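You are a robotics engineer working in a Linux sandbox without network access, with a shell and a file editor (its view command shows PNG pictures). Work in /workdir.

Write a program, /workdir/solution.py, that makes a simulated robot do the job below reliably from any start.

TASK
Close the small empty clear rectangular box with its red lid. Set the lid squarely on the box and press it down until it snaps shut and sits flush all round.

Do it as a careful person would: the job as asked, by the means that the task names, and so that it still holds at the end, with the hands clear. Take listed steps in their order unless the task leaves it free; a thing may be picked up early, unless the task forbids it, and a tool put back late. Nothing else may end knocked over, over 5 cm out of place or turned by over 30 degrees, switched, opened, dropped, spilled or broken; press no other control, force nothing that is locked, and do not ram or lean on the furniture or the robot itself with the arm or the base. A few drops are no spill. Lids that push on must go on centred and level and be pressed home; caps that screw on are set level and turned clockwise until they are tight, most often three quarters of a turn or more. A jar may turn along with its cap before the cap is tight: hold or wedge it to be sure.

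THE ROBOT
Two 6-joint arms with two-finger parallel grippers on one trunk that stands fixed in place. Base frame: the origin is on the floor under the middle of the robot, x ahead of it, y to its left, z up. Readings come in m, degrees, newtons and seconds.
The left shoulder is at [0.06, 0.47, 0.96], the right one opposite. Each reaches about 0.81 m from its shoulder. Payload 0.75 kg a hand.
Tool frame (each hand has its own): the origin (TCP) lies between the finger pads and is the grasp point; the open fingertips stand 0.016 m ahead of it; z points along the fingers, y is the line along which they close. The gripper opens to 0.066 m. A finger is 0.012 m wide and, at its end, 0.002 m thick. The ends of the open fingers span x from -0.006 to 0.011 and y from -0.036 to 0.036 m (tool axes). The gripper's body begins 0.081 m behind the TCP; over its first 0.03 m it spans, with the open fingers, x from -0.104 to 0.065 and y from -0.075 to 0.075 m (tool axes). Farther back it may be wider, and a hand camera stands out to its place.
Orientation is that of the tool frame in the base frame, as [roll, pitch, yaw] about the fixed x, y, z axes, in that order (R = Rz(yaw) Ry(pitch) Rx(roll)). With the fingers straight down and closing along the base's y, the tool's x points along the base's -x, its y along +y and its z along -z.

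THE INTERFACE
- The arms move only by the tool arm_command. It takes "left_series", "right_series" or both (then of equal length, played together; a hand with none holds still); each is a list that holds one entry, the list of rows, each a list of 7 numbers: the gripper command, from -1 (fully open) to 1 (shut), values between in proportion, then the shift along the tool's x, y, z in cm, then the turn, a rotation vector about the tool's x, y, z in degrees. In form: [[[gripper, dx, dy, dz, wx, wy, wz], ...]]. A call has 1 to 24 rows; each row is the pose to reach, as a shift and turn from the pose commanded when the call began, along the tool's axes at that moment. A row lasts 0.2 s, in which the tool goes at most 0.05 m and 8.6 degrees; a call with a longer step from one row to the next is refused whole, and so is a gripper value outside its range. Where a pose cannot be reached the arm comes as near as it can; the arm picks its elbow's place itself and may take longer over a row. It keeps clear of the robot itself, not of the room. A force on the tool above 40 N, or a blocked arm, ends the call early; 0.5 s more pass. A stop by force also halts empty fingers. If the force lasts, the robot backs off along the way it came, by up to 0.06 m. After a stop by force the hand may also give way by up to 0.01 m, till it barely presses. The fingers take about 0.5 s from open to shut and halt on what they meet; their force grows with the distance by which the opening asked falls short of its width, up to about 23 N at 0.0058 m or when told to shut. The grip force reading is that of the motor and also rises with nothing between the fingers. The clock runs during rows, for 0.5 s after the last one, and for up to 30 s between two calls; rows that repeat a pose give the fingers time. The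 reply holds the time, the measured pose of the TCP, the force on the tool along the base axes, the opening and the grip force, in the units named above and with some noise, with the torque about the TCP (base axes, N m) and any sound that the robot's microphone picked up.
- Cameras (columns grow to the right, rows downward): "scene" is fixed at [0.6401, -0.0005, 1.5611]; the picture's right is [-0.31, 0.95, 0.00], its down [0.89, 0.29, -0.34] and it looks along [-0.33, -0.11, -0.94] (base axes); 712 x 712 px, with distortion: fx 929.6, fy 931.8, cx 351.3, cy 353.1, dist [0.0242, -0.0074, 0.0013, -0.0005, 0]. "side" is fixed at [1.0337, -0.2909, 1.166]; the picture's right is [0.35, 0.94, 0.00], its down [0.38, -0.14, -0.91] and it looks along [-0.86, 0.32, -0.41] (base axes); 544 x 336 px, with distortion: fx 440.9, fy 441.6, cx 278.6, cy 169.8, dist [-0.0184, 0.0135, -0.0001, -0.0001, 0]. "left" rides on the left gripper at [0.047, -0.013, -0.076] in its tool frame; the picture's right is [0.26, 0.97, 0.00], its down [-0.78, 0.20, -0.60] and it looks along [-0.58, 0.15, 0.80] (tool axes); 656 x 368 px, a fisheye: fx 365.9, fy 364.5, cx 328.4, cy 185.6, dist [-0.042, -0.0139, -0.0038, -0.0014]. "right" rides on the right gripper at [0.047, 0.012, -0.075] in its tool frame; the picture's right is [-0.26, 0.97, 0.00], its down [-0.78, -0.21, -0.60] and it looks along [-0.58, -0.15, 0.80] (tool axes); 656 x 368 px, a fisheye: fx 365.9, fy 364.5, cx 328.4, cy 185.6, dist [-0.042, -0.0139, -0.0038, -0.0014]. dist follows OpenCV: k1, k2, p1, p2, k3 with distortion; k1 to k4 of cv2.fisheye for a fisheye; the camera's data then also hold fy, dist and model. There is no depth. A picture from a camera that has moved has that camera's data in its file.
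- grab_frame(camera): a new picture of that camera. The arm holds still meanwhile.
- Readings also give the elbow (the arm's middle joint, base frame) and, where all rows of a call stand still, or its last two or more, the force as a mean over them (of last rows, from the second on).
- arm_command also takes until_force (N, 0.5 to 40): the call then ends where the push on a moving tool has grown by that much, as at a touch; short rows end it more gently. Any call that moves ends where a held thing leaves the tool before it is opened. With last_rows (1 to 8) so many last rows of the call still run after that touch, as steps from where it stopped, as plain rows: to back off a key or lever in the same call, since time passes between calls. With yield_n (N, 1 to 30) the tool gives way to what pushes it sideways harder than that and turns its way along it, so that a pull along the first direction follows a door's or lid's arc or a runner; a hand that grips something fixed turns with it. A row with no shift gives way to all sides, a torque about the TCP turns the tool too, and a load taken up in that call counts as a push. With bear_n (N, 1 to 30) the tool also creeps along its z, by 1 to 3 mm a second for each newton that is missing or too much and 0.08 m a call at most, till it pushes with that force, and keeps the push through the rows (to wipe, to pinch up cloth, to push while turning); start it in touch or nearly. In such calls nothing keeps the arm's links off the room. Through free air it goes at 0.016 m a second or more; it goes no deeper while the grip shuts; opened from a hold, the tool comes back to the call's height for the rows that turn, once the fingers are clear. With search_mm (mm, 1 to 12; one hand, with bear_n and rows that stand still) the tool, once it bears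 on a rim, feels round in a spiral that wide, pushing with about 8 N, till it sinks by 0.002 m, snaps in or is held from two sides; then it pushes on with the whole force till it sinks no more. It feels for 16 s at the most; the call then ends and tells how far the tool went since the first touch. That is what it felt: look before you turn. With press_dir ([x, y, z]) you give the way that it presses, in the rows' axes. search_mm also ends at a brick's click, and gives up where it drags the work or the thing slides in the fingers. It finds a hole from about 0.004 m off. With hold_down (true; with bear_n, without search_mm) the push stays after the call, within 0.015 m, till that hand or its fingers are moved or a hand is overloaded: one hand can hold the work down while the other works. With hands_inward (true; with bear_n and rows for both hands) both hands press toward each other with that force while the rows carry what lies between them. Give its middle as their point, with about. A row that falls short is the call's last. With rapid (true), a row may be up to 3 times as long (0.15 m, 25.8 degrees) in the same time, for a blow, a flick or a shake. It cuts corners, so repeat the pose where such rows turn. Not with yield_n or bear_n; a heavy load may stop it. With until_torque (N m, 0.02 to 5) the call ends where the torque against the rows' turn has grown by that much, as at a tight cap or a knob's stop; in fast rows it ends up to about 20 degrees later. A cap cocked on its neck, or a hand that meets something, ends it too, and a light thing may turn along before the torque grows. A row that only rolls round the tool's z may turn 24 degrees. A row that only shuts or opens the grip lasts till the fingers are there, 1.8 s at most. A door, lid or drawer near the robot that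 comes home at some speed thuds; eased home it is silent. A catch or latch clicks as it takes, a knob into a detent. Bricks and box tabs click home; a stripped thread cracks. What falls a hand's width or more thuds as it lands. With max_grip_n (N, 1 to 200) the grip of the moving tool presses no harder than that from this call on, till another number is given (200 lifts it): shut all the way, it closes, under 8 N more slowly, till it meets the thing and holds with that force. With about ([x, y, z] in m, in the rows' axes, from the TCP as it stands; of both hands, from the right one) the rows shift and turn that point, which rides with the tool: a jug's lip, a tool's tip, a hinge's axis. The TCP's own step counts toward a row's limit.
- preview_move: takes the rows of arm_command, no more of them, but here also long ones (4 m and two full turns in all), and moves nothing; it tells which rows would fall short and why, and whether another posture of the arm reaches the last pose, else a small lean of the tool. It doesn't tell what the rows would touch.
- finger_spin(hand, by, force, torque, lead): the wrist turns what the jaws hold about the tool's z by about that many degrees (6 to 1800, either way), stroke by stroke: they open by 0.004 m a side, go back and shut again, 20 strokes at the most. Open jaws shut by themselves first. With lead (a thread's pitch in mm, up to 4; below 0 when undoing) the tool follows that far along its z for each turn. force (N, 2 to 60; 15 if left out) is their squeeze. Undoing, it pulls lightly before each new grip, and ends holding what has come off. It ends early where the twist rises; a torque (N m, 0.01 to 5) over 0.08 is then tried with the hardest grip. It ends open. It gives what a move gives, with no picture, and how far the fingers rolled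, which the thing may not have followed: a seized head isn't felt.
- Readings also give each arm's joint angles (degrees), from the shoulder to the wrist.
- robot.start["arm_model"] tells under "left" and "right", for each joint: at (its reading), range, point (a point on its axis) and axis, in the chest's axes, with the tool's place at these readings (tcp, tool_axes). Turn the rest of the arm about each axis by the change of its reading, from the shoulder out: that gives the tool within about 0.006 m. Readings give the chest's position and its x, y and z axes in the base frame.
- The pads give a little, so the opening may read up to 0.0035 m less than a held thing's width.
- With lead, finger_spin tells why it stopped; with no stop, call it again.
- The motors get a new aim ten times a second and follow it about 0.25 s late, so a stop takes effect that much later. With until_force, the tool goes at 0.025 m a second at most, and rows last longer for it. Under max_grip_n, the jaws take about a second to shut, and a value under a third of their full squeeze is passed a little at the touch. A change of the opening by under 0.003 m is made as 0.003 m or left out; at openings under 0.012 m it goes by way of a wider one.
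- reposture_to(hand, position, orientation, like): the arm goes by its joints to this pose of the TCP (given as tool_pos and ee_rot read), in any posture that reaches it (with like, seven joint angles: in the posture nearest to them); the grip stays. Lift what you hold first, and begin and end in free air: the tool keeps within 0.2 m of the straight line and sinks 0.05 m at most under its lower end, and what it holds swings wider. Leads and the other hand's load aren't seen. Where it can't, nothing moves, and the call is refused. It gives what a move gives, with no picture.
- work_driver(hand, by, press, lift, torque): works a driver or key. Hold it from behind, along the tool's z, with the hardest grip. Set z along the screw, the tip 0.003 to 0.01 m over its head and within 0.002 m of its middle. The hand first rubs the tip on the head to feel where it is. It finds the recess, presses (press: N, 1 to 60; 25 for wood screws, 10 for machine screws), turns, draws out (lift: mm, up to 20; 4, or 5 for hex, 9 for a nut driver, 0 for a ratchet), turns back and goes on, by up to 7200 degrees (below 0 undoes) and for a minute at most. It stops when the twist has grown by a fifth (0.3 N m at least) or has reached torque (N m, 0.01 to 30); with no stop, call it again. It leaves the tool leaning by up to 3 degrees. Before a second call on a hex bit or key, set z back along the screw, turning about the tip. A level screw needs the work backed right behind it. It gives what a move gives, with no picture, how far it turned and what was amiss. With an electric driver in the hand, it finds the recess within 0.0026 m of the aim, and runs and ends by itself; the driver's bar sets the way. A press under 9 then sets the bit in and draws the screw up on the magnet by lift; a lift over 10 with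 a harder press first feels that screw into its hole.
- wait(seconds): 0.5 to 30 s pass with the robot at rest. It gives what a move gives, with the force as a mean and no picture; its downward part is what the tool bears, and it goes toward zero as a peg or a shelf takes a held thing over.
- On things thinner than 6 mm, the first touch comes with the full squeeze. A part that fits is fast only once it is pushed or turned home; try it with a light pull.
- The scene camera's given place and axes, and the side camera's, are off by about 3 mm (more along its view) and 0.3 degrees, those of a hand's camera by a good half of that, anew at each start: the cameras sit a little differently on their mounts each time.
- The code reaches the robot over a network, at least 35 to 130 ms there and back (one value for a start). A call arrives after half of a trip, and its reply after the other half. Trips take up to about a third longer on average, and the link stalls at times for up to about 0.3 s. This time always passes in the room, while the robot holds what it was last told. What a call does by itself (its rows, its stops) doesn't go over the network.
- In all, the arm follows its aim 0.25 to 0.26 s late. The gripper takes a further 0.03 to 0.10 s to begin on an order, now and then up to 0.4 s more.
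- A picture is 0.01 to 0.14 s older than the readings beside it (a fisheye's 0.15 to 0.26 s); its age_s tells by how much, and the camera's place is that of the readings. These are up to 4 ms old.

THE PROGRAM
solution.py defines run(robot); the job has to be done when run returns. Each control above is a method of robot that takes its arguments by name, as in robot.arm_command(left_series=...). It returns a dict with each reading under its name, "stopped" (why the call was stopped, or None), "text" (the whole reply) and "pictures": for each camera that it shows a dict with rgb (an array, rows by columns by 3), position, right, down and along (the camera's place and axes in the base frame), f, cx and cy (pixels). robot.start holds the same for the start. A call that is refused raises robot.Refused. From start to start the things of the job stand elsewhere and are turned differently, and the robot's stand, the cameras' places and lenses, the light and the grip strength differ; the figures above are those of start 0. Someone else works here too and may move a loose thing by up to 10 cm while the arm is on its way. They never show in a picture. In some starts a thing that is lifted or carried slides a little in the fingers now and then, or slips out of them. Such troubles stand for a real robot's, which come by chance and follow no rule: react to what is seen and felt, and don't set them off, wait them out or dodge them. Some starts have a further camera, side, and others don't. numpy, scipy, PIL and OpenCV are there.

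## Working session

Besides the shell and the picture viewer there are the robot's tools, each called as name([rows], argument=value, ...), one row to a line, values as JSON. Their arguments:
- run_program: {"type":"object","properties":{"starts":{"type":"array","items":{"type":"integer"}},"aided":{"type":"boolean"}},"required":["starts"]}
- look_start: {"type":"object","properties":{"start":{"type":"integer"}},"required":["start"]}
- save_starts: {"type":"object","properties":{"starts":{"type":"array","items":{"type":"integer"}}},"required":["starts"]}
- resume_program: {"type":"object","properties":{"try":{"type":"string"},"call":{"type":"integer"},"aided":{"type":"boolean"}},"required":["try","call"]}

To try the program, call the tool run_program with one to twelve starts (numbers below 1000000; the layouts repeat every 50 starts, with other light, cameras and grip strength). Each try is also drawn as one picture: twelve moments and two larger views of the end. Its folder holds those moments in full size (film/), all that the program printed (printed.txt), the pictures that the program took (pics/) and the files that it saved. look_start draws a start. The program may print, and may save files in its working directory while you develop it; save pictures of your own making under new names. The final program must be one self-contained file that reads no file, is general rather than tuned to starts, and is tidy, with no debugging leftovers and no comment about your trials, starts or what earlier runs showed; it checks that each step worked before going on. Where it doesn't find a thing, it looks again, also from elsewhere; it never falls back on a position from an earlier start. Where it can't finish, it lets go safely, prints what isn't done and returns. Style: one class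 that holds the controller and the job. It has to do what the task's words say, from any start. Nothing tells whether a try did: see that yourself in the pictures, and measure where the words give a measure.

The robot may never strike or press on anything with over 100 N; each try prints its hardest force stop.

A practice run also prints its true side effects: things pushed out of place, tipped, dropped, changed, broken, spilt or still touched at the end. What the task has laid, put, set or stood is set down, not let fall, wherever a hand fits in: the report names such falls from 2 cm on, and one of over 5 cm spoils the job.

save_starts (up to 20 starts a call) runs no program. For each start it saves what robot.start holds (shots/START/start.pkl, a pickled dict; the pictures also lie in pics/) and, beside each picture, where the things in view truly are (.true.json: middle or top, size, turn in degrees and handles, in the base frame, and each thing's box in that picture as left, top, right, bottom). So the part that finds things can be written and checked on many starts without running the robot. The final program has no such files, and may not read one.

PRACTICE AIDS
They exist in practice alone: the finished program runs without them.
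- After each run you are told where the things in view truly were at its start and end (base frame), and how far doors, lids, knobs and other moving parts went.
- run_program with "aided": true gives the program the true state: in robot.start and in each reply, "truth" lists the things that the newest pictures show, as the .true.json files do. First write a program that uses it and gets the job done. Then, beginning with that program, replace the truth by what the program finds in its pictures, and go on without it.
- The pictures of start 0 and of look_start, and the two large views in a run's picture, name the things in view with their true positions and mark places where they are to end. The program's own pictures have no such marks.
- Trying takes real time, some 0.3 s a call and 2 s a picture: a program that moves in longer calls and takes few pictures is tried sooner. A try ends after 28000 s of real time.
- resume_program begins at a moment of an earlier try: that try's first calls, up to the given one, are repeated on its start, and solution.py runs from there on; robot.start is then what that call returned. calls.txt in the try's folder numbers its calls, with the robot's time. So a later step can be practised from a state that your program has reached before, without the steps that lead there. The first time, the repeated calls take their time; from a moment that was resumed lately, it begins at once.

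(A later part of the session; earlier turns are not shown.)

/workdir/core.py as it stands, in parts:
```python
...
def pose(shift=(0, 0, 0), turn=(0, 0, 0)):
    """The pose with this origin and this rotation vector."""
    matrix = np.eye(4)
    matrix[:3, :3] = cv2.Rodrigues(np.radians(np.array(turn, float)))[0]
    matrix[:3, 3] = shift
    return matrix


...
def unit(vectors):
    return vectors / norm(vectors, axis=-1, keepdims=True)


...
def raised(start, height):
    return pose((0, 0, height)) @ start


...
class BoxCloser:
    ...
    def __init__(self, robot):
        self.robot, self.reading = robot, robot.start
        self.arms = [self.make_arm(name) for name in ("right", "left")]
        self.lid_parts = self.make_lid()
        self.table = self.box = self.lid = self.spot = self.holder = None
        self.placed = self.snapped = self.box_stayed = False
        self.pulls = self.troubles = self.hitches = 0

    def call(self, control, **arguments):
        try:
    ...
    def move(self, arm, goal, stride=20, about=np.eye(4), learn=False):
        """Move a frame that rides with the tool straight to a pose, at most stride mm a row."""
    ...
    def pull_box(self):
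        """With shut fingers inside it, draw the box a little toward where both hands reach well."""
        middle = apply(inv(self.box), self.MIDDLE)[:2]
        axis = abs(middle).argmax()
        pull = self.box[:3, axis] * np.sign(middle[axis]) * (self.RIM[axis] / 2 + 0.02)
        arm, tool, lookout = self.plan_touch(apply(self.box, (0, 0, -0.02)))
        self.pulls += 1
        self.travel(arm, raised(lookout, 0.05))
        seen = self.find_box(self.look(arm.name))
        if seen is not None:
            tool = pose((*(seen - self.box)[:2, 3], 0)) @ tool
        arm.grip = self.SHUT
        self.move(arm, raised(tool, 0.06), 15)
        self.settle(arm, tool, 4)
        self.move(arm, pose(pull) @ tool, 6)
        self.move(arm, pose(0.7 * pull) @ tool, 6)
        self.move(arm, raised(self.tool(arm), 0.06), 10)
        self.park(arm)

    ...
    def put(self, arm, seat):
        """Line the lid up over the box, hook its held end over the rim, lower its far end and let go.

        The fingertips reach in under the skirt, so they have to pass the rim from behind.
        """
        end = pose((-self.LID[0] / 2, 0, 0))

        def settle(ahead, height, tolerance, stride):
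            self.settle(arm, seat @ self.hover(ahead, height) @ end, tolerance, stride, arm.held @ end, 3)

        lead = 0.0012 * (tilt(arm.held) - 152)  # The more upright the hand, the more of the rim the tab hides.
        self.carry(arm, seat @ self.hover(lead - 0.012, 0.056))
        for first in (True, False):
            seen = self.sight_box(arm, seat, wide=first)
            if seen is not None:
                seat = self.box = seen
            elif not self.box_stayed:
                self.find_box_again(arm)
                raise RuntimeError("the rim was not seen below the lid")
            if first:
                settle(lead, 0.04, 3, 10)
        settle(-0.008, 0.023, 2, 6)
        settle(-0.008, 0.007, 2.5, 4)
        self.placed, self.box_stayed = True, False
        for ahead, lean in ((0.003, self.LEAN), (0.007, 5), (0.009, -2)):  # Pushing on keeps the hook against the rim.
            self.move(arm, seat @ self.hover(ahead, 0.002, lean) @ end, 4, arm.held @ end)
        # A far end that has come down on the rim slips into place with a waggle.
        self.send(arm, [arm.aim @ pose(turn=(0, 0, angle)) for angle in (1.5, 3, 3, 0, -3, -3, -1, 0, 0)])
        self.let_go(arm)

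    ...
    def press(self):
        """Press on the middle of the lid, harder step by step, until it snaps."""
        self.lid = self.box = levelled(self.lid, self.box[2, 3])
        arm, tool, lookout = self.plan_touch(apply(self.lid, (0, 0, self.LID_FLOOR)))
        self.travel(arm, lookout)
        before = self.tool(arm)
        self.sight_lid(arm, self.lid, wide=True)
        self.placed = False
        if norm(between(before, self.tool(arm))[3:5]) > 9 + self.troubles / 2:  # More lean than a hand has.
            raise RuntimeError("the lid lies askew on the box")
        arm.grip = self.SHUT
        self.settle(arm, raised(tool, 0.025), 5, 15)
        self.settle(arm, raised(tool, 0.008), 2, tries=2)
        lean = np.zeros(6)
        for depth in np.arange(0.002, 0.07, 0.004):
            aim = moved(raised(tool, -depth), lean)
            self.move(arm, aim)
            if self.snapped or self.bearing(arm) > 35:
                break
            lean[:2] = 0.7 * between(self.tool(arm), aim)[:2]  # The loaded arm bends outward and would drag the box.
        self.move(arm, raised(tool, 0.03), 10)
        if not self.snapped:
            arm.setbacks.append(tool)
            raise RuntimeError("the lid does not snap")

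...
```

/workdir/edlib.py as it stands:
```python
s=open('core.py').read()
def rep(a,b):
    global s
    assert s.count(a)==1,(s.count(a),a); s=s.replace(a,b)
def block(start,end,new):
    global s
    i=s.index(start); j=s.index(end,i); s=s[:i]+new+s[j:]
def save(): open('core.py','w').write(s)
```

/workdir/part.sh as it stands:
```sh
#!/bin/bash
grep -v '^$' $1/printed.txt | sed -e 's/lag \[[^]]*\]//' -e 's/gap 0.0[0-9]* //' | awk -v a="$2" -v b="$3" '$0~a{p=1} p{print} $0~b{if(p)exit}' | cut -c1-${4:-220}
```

```bash
cd /workdir && ./part.sh runs/033_start364 '== survey call 0' '== take call 22' 230; echo; ./part.sh runs/033_start358 '== put call 46' '== survey call 72' 230
```

```text
== survey call 0 t 0.0
    1 r err [-1.   0.   1.7  0.7 -0.7 -0.3] q [  4. -17. 115.   1.  81.   4.] F [9.8, 1.9, 2.8]   box [0.336, 0.082, 0.75] -13.0 t0 lid [0.35, -0.1, 0.738] 180.0 t0
    2 l err [-1.1  0.6  2.1 -0.9 -0.7  0.1] q [  3. -17. 115.   1.  81.   3.] F [12.6, -2.1, 4.1]   box [0.336, 0.082, 0.75] -13.0 t0 lid [0.35, -0.1, 0.738] 180.0 t0
  [3] lid scene share 0.93 [ 0.3453 -0.1059  0.7299] rpy [0.4 2.1 0. ] d [ -0.7   0.1 -11.6   0.4   2.1   0. ]  box [0.336, 0.082, 0.75] -13.0 t0 lid [0.35, -0.1, 0.738] 180.0 t0
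  [3] lid scene share 0.93 [ 0.3453 -0.106   0.7311] rpy [0.  0.1 0. ] d [ -0.7   0.  -10.4   0.    0.1   0. ]  box [0.336, 0.082, 0.75] -13.0 t0 lid [0.35, -0.1, 0.738] 180.0 t0
  [3] lid scene share 0.93 [ 0.3453 -0.1059  0.7299] rpy [0.5 2.2 0. ] d [-0.   0.  -0.1  0.1  0.1 -0. ]  box [0.336, 0.082, 0.75] -13.0 t0 lid [0.35, -0.1, 0.738] 180.0 t0
  [3] lid scene share 0.93 [ 0.3453 -0.1059  0.7311] rpy [0.  0.1 0. ] d [-0.   0.  -0.   0.   0.1 -0. ]  box [0.336, 0.082, 0.75] -13.0 t0 lid [0.35, -0.1, 0.738] 180.0 t0
  box [0.3323 0.0767 0.7707] rpy [ -0.    0.1 167.4]
== pick call 3 t 6.7
  plan inf 3.4 s
== pull_box call 3 t 6.7
    4 l err [-0.3  1.2 -1.2 -0.2 -0.1  0.1] q [ 55.   4. 111.  -0.  45.   0.] F [-5.6, 9.4, 1.9]   box [0.336, 0.082, 0.75] -13.0 t0 lid [0.35, -0.1, 0.738] 180.0 t0
    5 l err [-0.6 -0.5  0.7 -0.1 -0.3  0.1] q [ 56.   9. 116.  -0.  36.   1.] F [2.9, -0.8, 6.7]   box [0.336, 0.082, 0.75] -13.0 t0 lid [0.35, -0.1, 0.738] 180.0 t0
  box [0.3353 0.0857 0.7707] rpy [  0.8  -1.5 171. ]
    7 l err [-0.1  1.7 -1.  -0.1 -0.3 -0. ] q [ 54.  24. 106.   0.  30.  -2.] F [-7.9, 10.2, 3.1]   box [0.343, 0.029, 0.75] -12.0 t0 lid [0.35, -0.1, 0.738] 180.0 t0
    8 l err [ 6.8 -7.9 22.9 -2.4 -2.   0.1] q [ 54.  29. 107.   0.  21.  -1.] F [-9.7, 16.4, 26.6]  
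Trouble: something holds the left arm back
== recover call 8 t 21.5
    9 l err [-1.5  0.9 -0.9  0.1  0.1  0. ] q [54. 14. 99.  0. 45. -1.] F [0.3, -0.1, -9.3]   box [0.349, 0.018, 0.75] -13.0 t0 lid [0.35, -0.1, 0.738] 180.0 t0
    10 l err [-1.4  1.2  2.  -1.  -0.9 -0. ] q [  3. -17. 115.   1.  81.   3.] F [12.7, -1.8, 2.7]   box [0.349, 0.018, 0.75] -13.0 t0 lid [0.35, -0.1, 0.738] 180.0 t0
== survey call 10 t 27.4
  [11] lid scene share 0.93 [ 0.3453 -0.1054  0.7307] rpy [2.7 1.2 0. ] d [ 1.3  0.6 -1.9  2.7  1.2 -0. ]  box [0.349, 0.018, 0.75] -13.0 t0 lid [0.35, -0.1, 0.738] 180.0 t0
  [11] lid scene share 0.93 [ 0.3452 -0.106   0.7309] rpy [ 0.   0.1 -0. ] d [ 1.2  0.  -1.7  0.   0.1 -0. ]  box [0.349, 0.018, 0.75] -13.0 t0 lid [0.35, -0.1, 0.738] 180.0 t0
  [11] lid scene share 0.90 [ 0.345  -0.1058  0.7292] rpy [ 0.7  1.9 -0. ] d [-0.3 -0.4 -1.5 -2.   0.7  0. ]  box [0.349, 0.018, 0.75] -13.0 t0 lid [0.35, -0.1, 0.738] 180.0 t0
  [11] lid scene share 0.93 [ 0.3452 -0.106   0.7309] rpy [ 0.   0.1 -0. ] d [0.  0.  0.  0.  0.1 0. ]  box [0.349, 0.018, 0.75] -13.0 t0 lid [0.35, -0.1, 0.738] 180.0 t0
  box [0.345  0.0121 0.7736] rpy [  0.    0.  166.8]
== pick call 11 t 27.4
  plan inf 1.6 s
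== pull_box call 11 t 27.4
    12 r err [-0.4 -1.9 -3.5 -0.4 -0.  -0.2] q [59. 18. 91. -0. 51.  0.] F [-7.6, -13.3, -0.6]   box [0.349, 0.018, 0.75] -13.0 t0 lid [0.35, -0.1, 0.738] 180.0 t0
    13 r err [ 0.3 -0.6 -1.7 -0.4  0.  -0.2] q [59. 22. 95. -0. 43.  0.] F [2.0, 1.0, 5.3]   box [0.349, 0.018, 0.75] -13.0 t0 lid [0.35, -0.1, 0.738] 180.0 t0
  box [0.3502 0.0203 0.7696] rpy [  1.5   1.  166.3]
    15 r err [ 1.2 -1.9 -3.8 -0.7 -0.1 -0.3] q [59. 40. 77. -1. 43.  1.] F [-9.3, -16.5, 0.7]   box [0.349, 0.018, 0.75] -13.0 t0 lid [0.35, -0.1, 0.738] 180.0 t0
    16 r err [ 1.6 -1.7 -2.5 -0.4 -0.1 -0.2] q [59. 46. 78. -0. 36.  0.] F [-6.5, -10.1, 5.6]  
    17 r err [-1.5 -0.2 -1.2 -0.4  0.1 -0.2] q [ 50.  53.  64.   5.  44. -12.] F [-15.2, -16.1, 4.0]   box [0.389, 0.014, 0.75] -18.0 t0 lid [0.35, -0.1, 0.738] 180.0 t0
    18 r err [-0.1 -0.4 -4.  -0.4  0.1 -0.2] q [52. 51. 69.  3. 41. -9.] F [14.6, 18.1, -7.3]   box [0.389, 0.014, 0.75] -18.0 t0 lid [0.35, -0.1, 0.738] 180.0 t0
    19 r err [-1.3 -0.8 -4.7 -0.3  0.2  0.2] q [52. 45. 68.  3. 48. -9.] F [-0.5, -1.3, -8.4]   box [0.389, 0.014, 0.75] -18.0 t0 lid [0.35, -0.1, 0.738] 180.0 t0
    20 r err [-0.7  0.1 -4.7 -0.4  0.1  0.2] q [52. 38. 58.  2. 65. -8.] F [4.8, 3.5, -6.2]   box [0.389, 0.014, 0.75] -18.0 t0 lid [0.35, -0.1, 0.738] 180.0 t0
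    21 r err [-0.7  1.4  2.6  1.1 -0.9  0.2] q [  4. -17. 115.   1.  81.   3.] F [11.2, 1.0, 3.2]   box [0.389, 0.014, 0.75] -18.0 t0 lid [0.35, -0.1, 0.738] 180.0 t0
== survey call 21 t 57.2
  [22] lid scene share 0.93 [ 0.3453 -0.106   0.7297] rpy [ 0.1  2.4 -0. ] d [ 1.3  0.  -2.9  0.1  2.4 -0. ]  box [0.389, 0.014, 0.75] -18.0 t0 lid [0.35, -0.1, 0.738] 180.0 t0
  [22] lid scene share 0.93 [ 0.3453 -0.106   0.731 ] rpy [ 0.   0.1 -0. ] d [ 1.3  0.  -1.6  0.   0.1 -0. ]  box [0.389, 0.014, 0.75] -18.0 t0 lid [0.35, -0.1, 0.738] 180.0 t0
  [22] lid scene share 0.93 [ 0.3453 -0.106   0.7297] rpy [ 0.1  2.4 -0. ] d [-0.  0. -0. -0.  0.  0.]  box [0.389, 0.014, 0.75] -18.0 t0 lid [0.35, -0.1, 0.738] 180.0 t0
  [22] lid scene share 0.93 [ 0.3453 -0.106   0.731 ] rpy [ 0.   0.1 -0. ] d [ 0.  -0.   0.   0.   0.1 -0. ]  box [0.389, 0.014, 0.75] -18.0 t0 lid [0.35, -0.1, 0.738] 180.0 t0
  box [0.3857 0.0084 0.7722] rpy [ -0.   0. 162.]
== pick call 22 t 57.2
  plan 10.0 right [ 0.3453 -0.106   0.7311] rpy [  0.   0. 180.] 10 1.6 s
== take call 22 t 57.2 right [ 0.3453 -0.106   0.7311] rpy [  0.   0. 180.] 10 0.0 0.003

== put call 46 t 79.2 left [0.3982 0.0242 0.7678] rpy [  0.   0. -36.]
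== carry call 46 t 79.2 left [0.3967 0.0253 0.8386] rpy [  0. -10. -36.]
    47 l err [-2.4  2.8 -5.8  0.6  0.3 -0.1] q [ 42.  33.  93.  28.  32. -61.] F [6.5, -4.3, 2.9]   box [0.395, 0.025, 0.75] -36.0 t0 lid [0.443, 0.002, 0.838] -81.0 t9
  [48] lid left share 0.98 [0.4492 0.0001 0.831 ] rpy [  0.2  -9.1 -80. ] d [-0.4  0.1 -0.1  0.3 -0.4  0.4]  box [0.395, 0.025, 0.75] -36.0 t0 lid [0.443, 0.002, 0.837] -81.0 t9
  held: tip front [-79.2   0.5  -8.1] rot [ -0.2 -18.7  -0.6] gap 0.049
    49 l err [ 0.8 -1.3  1.1 -0.2 -0.6 -0.5] q [ 63.  23. 111. -37.  20.  56.] F [-1.9, 7.2, 4.1]   box [0.395, 0.025, 0.75] -36.0 t0 lid [0.394, 0.026, 0.846] -37.0 t10
  [50] lid left share 0.98 [0.398  0.0232 0.8413] rpy [ -0.1 -10.6 -36.9] d [ 0.6 -0.2  0.7 -0.2  0.2 -0.4]  box [0.395, 0.025, 0.75] -36.0 t0 lid [0.394, 0.026, 0.846] -37.0 t10
  held: tip front [-79.9  -0.   -8.7] rot [  0.2 -18.7  -0.3] gap 0.049
  [51] lid scene share 0.78 [0.3988 0.0238 0.845 ] rpy [ -0.5  -9.4 -37. ] d [ 0.8  0.5  3.7  0.3  1.2 -0.2]  box [0.395, 0.025, 0.75] -36.0 t0 lid [0.394, 0.026, 0.846] -37.0 t10
     cal left [-1.9 -0.4  0.5  1.5  1.8 -0.9] rest [-3.7  5.  -1.   0.6  0.8  0.1]
    52 l err [ 1.4 -0.9  1.5 -0.2 -0.5  0.1] q [ 64.  24. 111. -39.  21.  59.] F [-2.0, 8.6, 4.6]  
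  [53] lid left share 0.95 [0.3983 0.0247 0.8408] rpy [ -0.1 -10.6 -36.2] d [ 0.1  0.1 -0.1 -0.2  0.1 -0.3]  box [0.395, 0.025, 0.75] -36.0 t0 lid [0.394, 0.027, 0.842] -36.0 t10
  held: tip front [-79.9  -0.4  -8.6] rot [  0.6 -18.6  -0.1] gap 0.049
     cal left [-1.7  0.6  0.6 -1.2  1.6  1. ] rest [ 0.3  2.7  3.1 -0.1 -0.4 -0.1]
  BOXFIT left wide share 0.90 d [-0.9 -0.6  9.8 -0.4  2.  -1.1] rel [ -2.5  -1.5  53.4   3.  -13.2   0.6] true [-2.   1.  61.5] yaw 0.0 tilt 10
    54 l err [-1.2  0.5 -1.1  0.2 -0.  -0.1] q [ 62.  26. 108. -30.  21.  49.] F [-6.1, 13.8, 2.5]  
  [55] lid left share 0.99 [0.4046 0.0178 0.8213] rpy [  0.2 -10.  -37.2] d [ 0.5  0.1 -0.1 -0.1 -0.   0. ]  box [0.395, 0.025, 0.75] -36.0 t0 lid [0.401, 0.019, 0.833] -37.0 t8
  held: tip front [-80.3  -0.7  -8.3] rot [  0.6 -18.6  -0.2] gap 0.049
     cal left [-1.8  0.5  0.7 -0.9  1.3  0.9] rest [-0.3  3.   2.4 -0.  -0.2 -0.1]
  BOXFIT left near share 0.89 d [ 1.7  1.5 -0.5  0.1 -0.3 -0. ] rel [ 9.1 -1.8 54.6 -0.4 -9.7 -0. ] true [ 8.4 -1.2 52.5] yaw -1.0 tilt 8
    56 l err [-0.5  1.6 -1.8 -0.1  0.1 -0.1] q [ 63.  26. 113. -39.  17.  59.] F [1.9, -3.1, 4.9]  
    57 l err [-0.3 -0.2 -0.5  0.2 -0.   0.1] q [ 63.  26. 113. -39.  18.  59.] F [-6.0, 12.9, 2.4]  
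    58 l err [1.5 1.1 0.4 0.3 0.  0.1] q [ 63.  28. 113. -43.  16.  63.] F [-1.7, -0.7, 5.8]  
    59 l err [ 0.2 -2.5  4.8 -0.6 -0.2 -0.2] q [ 63.  29. 110. -42.  15.  61.] F [-7.4, 11.8, 10.2]   box [0.404, 0.024, 0.751] -30.0 t0 lid [0.401, 0.023, 0.795] -37.0 t5
    60 l err [ 1.5 -1.5  4.9 -0.7 -0.4 -0.1] q [ 61.  31. 106. -24.  21.  43.] F [-5.3, 12.4, 7.3]   box [0.406, 0.021, 0.75] -30.0 t0 lid [0.402, 0.019, 0.794] -37.0 t4
    61 l err [ 2.2 -1.9  4.5 -0.6 -0.4 -0.1] q [ 60.  33.  99. -11.  30.  29.] F [-9.5, 14.8, 5.9]   box [0.407, 0.02, 0.75] -31.0 t0 lid [0.401, 0.015, 0.794] -38.0 t4
== let_go call 62 t 107.3 left
    64 l err [ 0.9 -0.6  1.4 -0.  -0.3 -0.4] q [ 61.  29. 104. -11.  31.  30.] F [7.7, -13.9, -7.3]   box [0.407, 0.019, 0.75] -31.0 t0 lid [0.399, 0.015, 0.79] -39.0 t11
== survey call 64 t 111.0
    65 l err [-0.3 -0.   0.5 -0.3  0.  -0.4] q [61. 15. 96. -7. 51. 24.] F [-0.6, 0.8, -9.4]   box [0.407, 0.019, 0.75] -31.0 t0 lid [0.399, 0.015, 0.79] -39.0 t11
    66 l err [-1.2 -0.6  1.5 -1.6 -0.8 -0.4] q [  3. -17. 115.   2.  81.   2.] F [14.0, -1.8, 3.3]   box [0.407, 0.019, 0.75] -31.0 t0
  [67] lid scene share 1.00 [0.4028 0.0123 0.791 ] rpy [  8.2   8.3 141.2] d [ -3.2   0.3  13.7 -11.6  -1.3  -0.4]  box [0.407, 0.019, 0.75] -31.0 t0
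  [67] lid scene share 0.92 [0.4029 0.013  0.7928] rpy [ -0.1   0.2 141.8] d [-3.1  1.  15.5 -0.1 -0.2  0.8]  box [0.407, 0.019, 0.75] -31.0 t0
  [67] lid scene share 1.00 [0.4028 0.0123 0.7909] rpy [  8.    8.4 141.2] d [ 0.   0.  -0.1  0.1 -0.2  0. ]  box [0.407, 0.019, 0.75] -31.0 t0
  [67] lid scene share 0.92 [0.4028 0.013  0.7928] rpy [ -0.1   0.2 141.8] d [-0.  -0.   0.  -0.  -0.2  0. ]  box [0.407, 0.019, 0.75] -31.0 t0
  box None
== pick call 67 t 116.9
  plan 13.6 left [0.4028 0.0123 0.7909] rpy [ -8.   -8.4 -38.8] 14 0.3 s
== take call 67 t 116.9 left [0.4028 0.0123 0.7909] rpy [ -8.   -8.4 -38.8] 14 0.001 0.002
    68 l err [-0.4 -1.6  0.2 -0.2 -0.  -0.1] q [ 55.   9. 106.   3.  41.  15.] F [-4.9, 8.5, 1.0]   box [0.407, 0.019, 0.75] -31.0 t0 lid [0.399, 0.015, 0.79] -39.0 t11
    69 l err [-0.3 -1.4  1.2 -0.5 -0.1 -0.2] q [ 55.  17. 113.   4.  26.  13.] F [0.9, -2.5, 6.7]   box [0.407, 0.019, 0.75] -31.0 t0 lid [0.399, 0.015, 0.79] -39.0 t11
  [70] lid left share 1.00 [ 0.4001 -0.0034  0.7933] rpy [  9.1 -10.4 -40. ] d [ -2.7 -15.7   2.4  11.8 -12.2   1.7]  box [0.407, 0.019, 0.75] -31.0 t0 lid [0.399, 0.015, 0.79] -39.0 t11
Trouble: the lid is not where it was
== recover call 70 t 123.8
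    71 l err [ 0.3  1.9  0.7 -0.2 -0.1 -0.2] q [ 54.   9. 107.   3.  40.  14.] F [0.3, 0.4, -9.4]   box [0.407, 0.019, 0.75] -31.0 t0 lid [0.399, 0.015, 0.79] -39.0 t11
    72 l err [-1.2 -0.1  1.9 -1.1 -0.7  0.2] q [  3. -17. 115.   1.  81.   3.] F [14.3, -0.4, 3.7]   box [0.407, 0.019, 0.75] -31.0 t0
== survey call 72 t 129.4
```

View /workdir/runs/033_start364/film.png

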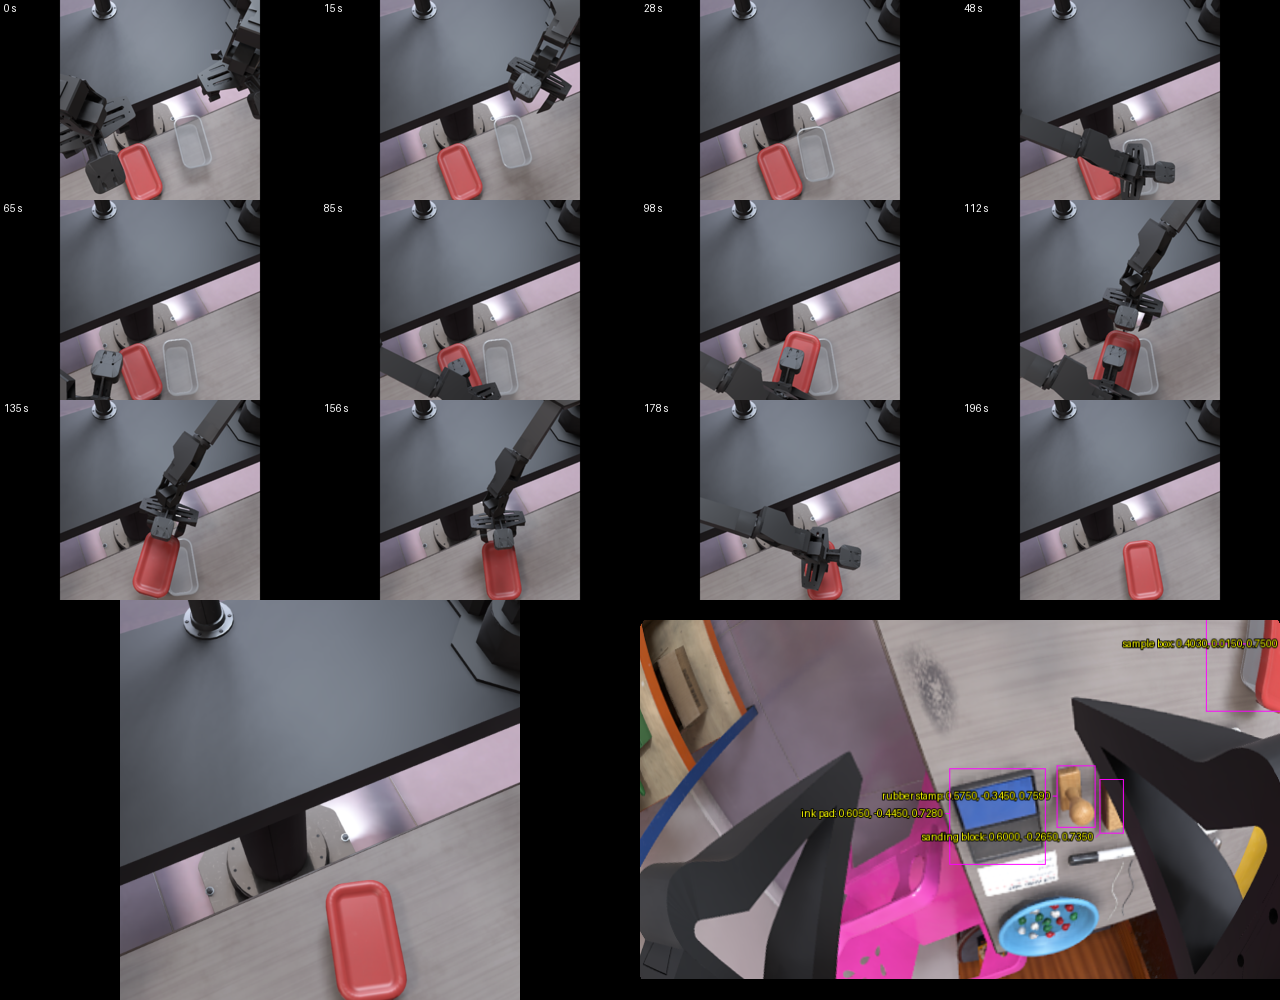

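```bash
cd /workdir && cat > e_c.py <<'EOF'
from edlib import *
rep('''        self.pulls = self.troubles = self.hitches = 0
''','''        self.pulls = self.troubles = self.hitches = 0
        self.shoved = np.zeros(3)  # About how far the hands have moved the box.
''')
rep('''        pull = self.box[:3, axis] * np.sign(middle[axis]) * (self.RIM[axis] / 2 + 0.02)
''','''        pull = self.box[:3, axis] * np.sign(middle[axis]) * (self.RIM[axis] / 2 + 0.02)
''')
rep('''        self.move(arm, pose(pull) @ tool, 6)
''','''        self.shoved += 0.038 * unit(pull)
        self.move(arm, pose(pull) @ tool, 6)
''')
rep('''        self.placed, self.box_stayed = True, False
''','''        self.placed, self.box_stayed = True, False
        self.shoved += 0.011 * seat[:3, 0]
''')
rep('''        self.move(arm, raised(tool, 0.03), 10)
        if not self.snapped:
''','''        if self.snapped and norm(self.shoved) > 0.03:  # Slide the box back to where it stood.
            self.move(arm, raised(tool, -0.014), 6)
            tool = pose(-self.shoved) @ tool
            self.move(arm, raised(tool, -0.014), 4)
        self.move(arm, raised(tool, 0.03), 10)
        if not self.snapped:
''')
save()
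EOF
python3 e_c.py && python3 -c "import core" && ./part.sh runs/033_start364 '== press call 88' '== survey call 99' 230
```

```text
== press call 88 t 168.9
    89 r err [-0.3 -1.1  1.2  0.  -0.3 -0. ] q [55. 23. 84. -0. 53.  0.] F [-9.6, -13.5, -0.6]   box [0.402, 0.013, 0.75] -16.0 t0 lid [0.402, 0.013, 0.781] 163.0 t0
    90 r err [ 1.2 -0.4  3.   0.3 -0.8  0.2] q [55. 27. 90. -1. 42.  0.] F [2.3, 3.0, 6.5]   box [0.402, 0.013, 0.75] -16.0 t0 lid [0.402, 0.013, 0.781] 163.0 t0
  [91] lid right share 0.98 [0.4018 0.0147 0.7713] rpy [  1.1   1.1 163.2] d [ 4.   7.2  0.9 -1.3 -0.7 -0.2]  box [0.402, 0.013, 0.75] -16.0 t0 lid [0.402, 0.013, 0.781] 163.0 t0
     cal right [-0.6 -0.6  1.5  1.6 -0.9 -1.2] rest [ 4.8 -1.9 -1.6 -0.5 -0.6 -0.1]
    92 r err [-0.9 -0.6  0.4  0.1 -0.2  0.4] q [56. 44. 69. -2. 48.  2.] F [-11.5, -18.6, 1.9]  
    93 r err [ 0.7  1.6  0.4 -0.2 -0.2  0.3] q [56. 47. 68. -3. 46.  2.] F [-11.6, -17.0, 2.6]  
    94 r err [ 1.5  0.3  2.8  0.2 -0.3  0.1] q [56. 47. 69. -3. 45.  2.] F [3.0, 5.0, 4.3]   box [0.402, 0.013, 0.75] -16.0 t0 lid [0.402, 0.013, 0.781] 163.0 t0
    95 r err [ 2.6  1.3  5.4  0.5 -0.5 -0.3] q [56. 47. 69. -3. 44.  3.] F [5.0, 4.4, 8.1]   box [0.402, 0.013, 0.75] -16.0 t0 lid [0.402, 0.014, 0.78] 164.0 t0
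    96 r err [ 3.5  2.4  9.2  0.7 -0.8 -0.4] q [56. 47. 69. -3. 44.  3.] F [4.4, 5.6, 12.3]   box [0.402, 0.014, 0.75] -16.0 t0 lid [0.402, 0.014, 0.78] 164.0 t0
    97 r err [ 4.6  4.  13.2  1.1 -1.1 -0.4] q [56. 47. 69. -3. 43.  3.] F [6.3, 7.4, 15.0]   box [0.402, 0.014, 0.75] -16.0 t0 lid [0.403, 0.015, 0.78] 164.0 t0
   !! 98 heard: snap
    98 r err [ 5.1  4.9 16.2  1.4 -1.3 -0.1] q [56. 47. 70. -3. 42.  3.] F [1.9, 1.1, 13.9]   box [0.403, 0.015, 0.75] -16.0 t0 lid [0.403, 0.015, 0.779] 164.0 t0
    99 r err [ 0.1 -2.1  0.6 -0.3 -0.1 -0.2] q [56. 44. 68. -3. 49.  3.] F [-2.7, -2.1, -8.0]   box [0.403, 0.015, 0.75] -16.0 t0 lid [0.403, 0.015, 0.779] 164.0 t0
== survey call 99 t 189.5
```

run_program(starts=[364,414,464,514], aided=true)

```text
start 364: the program ran to its end; ended at 193 s after 104 calls; force stops 0; side effects: none; picture: runs/034_start364/film.png
truly, at the start (base frame, m): sample box middle [0.336, 0.082, 0.75], turned -13.0 degrees; lid middle [0.35, -0.1, 0.738], turned 180.0 degrees; kitchen scale tare button middle [0.559, -0.17, 0.739], slid to -0.0 (shut 0.0, open 0.002); sanding block middle [0.6, -0.265, 0.735], turned -178.0 degrees; rubber stamp middle [0.575, -0.345, 0.759], turned 180.0 degrees
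truly, at the end (base frame, m): sample box middle [0.358, 0.073, 0.75], turned -15.0 degrees; rubber stamp middle [0.575, -0.345, 0.759], turned 180.0 degrees; ink pad middle [0.605, -0.445, 0.728], turned -90.0 degrees; sanding block middle [0.6, -0.265, 0.735], turned -178.0 degrees
truly, parts that move: kitchen scale tare button slides from 0 (shut) to 2 (open) mm: -0 at the start, -0 to -0 on the way, -0 at the end

start 414: the program ran to its end; ended at 213 s after 118 calls; force stops 0; side effects: none; picture: runs/034_start414/film.png
truly, at the start (base frame, m): sample box middle [0.336, 0.082, 0.75], turned -13.0 degrees; lid middle [0.35, -0.1, 0.738], turned 180.0 degrees; kitchen scale tare button middle [0.559, -0.17, 0.739], slid to -0.0 (shut 0.0, open 0.002); sanding block middle [0.6, -0.265, 0.735], turned -178.0 degrees; rubber stamp middle [0.575, -0.345, 0.759], turned 180.0 degrees
truly, at the end (base frame, m): sample box middle [0.348, 0.077, 0.75], turned -15.0 degrees; rubber stamp middle [0.575, -0.345, 0.759], turned 180.0 degrees; ink pad middle [0.605, -0.445, 0.728], turned -90.0 degrees; sanding block middle [0.6, -0.265, 0.735], turned -178.0 degrees; lid middle [0.348, 0.077, 0.779], turned 165.0 degrees
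truly, parts that move: kitchen scale tare button slides from 0 (shut) to 2 (open) mm: -0 at the start, -0 to -0 on the way, -0 at the end

start 464: the program ran to its end; ended at 462 s after 299 calls; force stops 0; side effects: none; picture: runs/034_start464/film.png
truly, at the start (base frame, m): sample box middle [0.336, 0.082, 0.75], turned -13.0 degrees; lid middle [0.35, -0.1, 0.738], turned 180.0 degrees; kitchen scale tare button middle [0.559, -0.17, 0.739], slid to -0.0 (shut 0.0, open 0.002); sanding block middle [0.6, -0.265, 0.735], turned -178.0 degrees; kitchen scale middle [0.645, -0.115, 0.729], turned -90.0 degrees; rubber stamp middle [0.575, -0.345, 0.759], turned 180.0 degrees
truly, at the end (base frame, m): sample box middle [0.357, 0.065, 0.75], turned -11.0 degrees; rubber stamp middle [0.575, -0.345, 0.759], turned 180.0 degrees; ink pad middle [0.605, -0.445, 0.728], turned -90.0 degrees; sanding block middle [0.6, -0.265, 0.735], turned -178.0 degrees
truly, parts that move: kitchen scale tare button slides from 0 (shut) to 2 (open) mm: -0 at the start, -0 to -0 on the way, -0 at the end

start 514: the program ran to its end; ended at 314 s after 134 calls; force stops 0; side effects: none; picture: runs/034_start514/film.png
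truly, at the start (base frame, m): sample box middle [0.336, 0.082, 0.75], turned -12.0 degrees; lid middle [0.35, -0.1, 0.738], turned -180.0 degrees; kitchen scale tare button middle [0.559, -0.17, 0.739], slid to -0.0 (shut 0.0, open 0.002); sanding block middle [0.6, -0.265, 0.735], turned -178.0 degrees; kitchen scale middle [0.645, -0.115, 0.729], turned -90.0 degrees; rubber stamp middle [0.575, -0.345, 0.759], turned -180.0 degrees; storage box middle [0.743, 0.345, 0.788], turned -174.0 degrees
truly, at the end (base frame, m): sample box middle [0.372, 0.075, 0.75], turned -15.0 degrees; rubber stamp middle [0.575, -0.345, 0.759], turned -180.0 degrees; ink pad middle [0.605, -0.445, 0.728], turned -90.0 degrees; sanding block middle [0.6, -0.265, 0.735], turned -178.0 degrees
truly, parts that move: kitchen scale tare button slides from 0 (shut) to 2 (open) mm: -0 at the start, -0 to -0 on the way, -0 at the end
```

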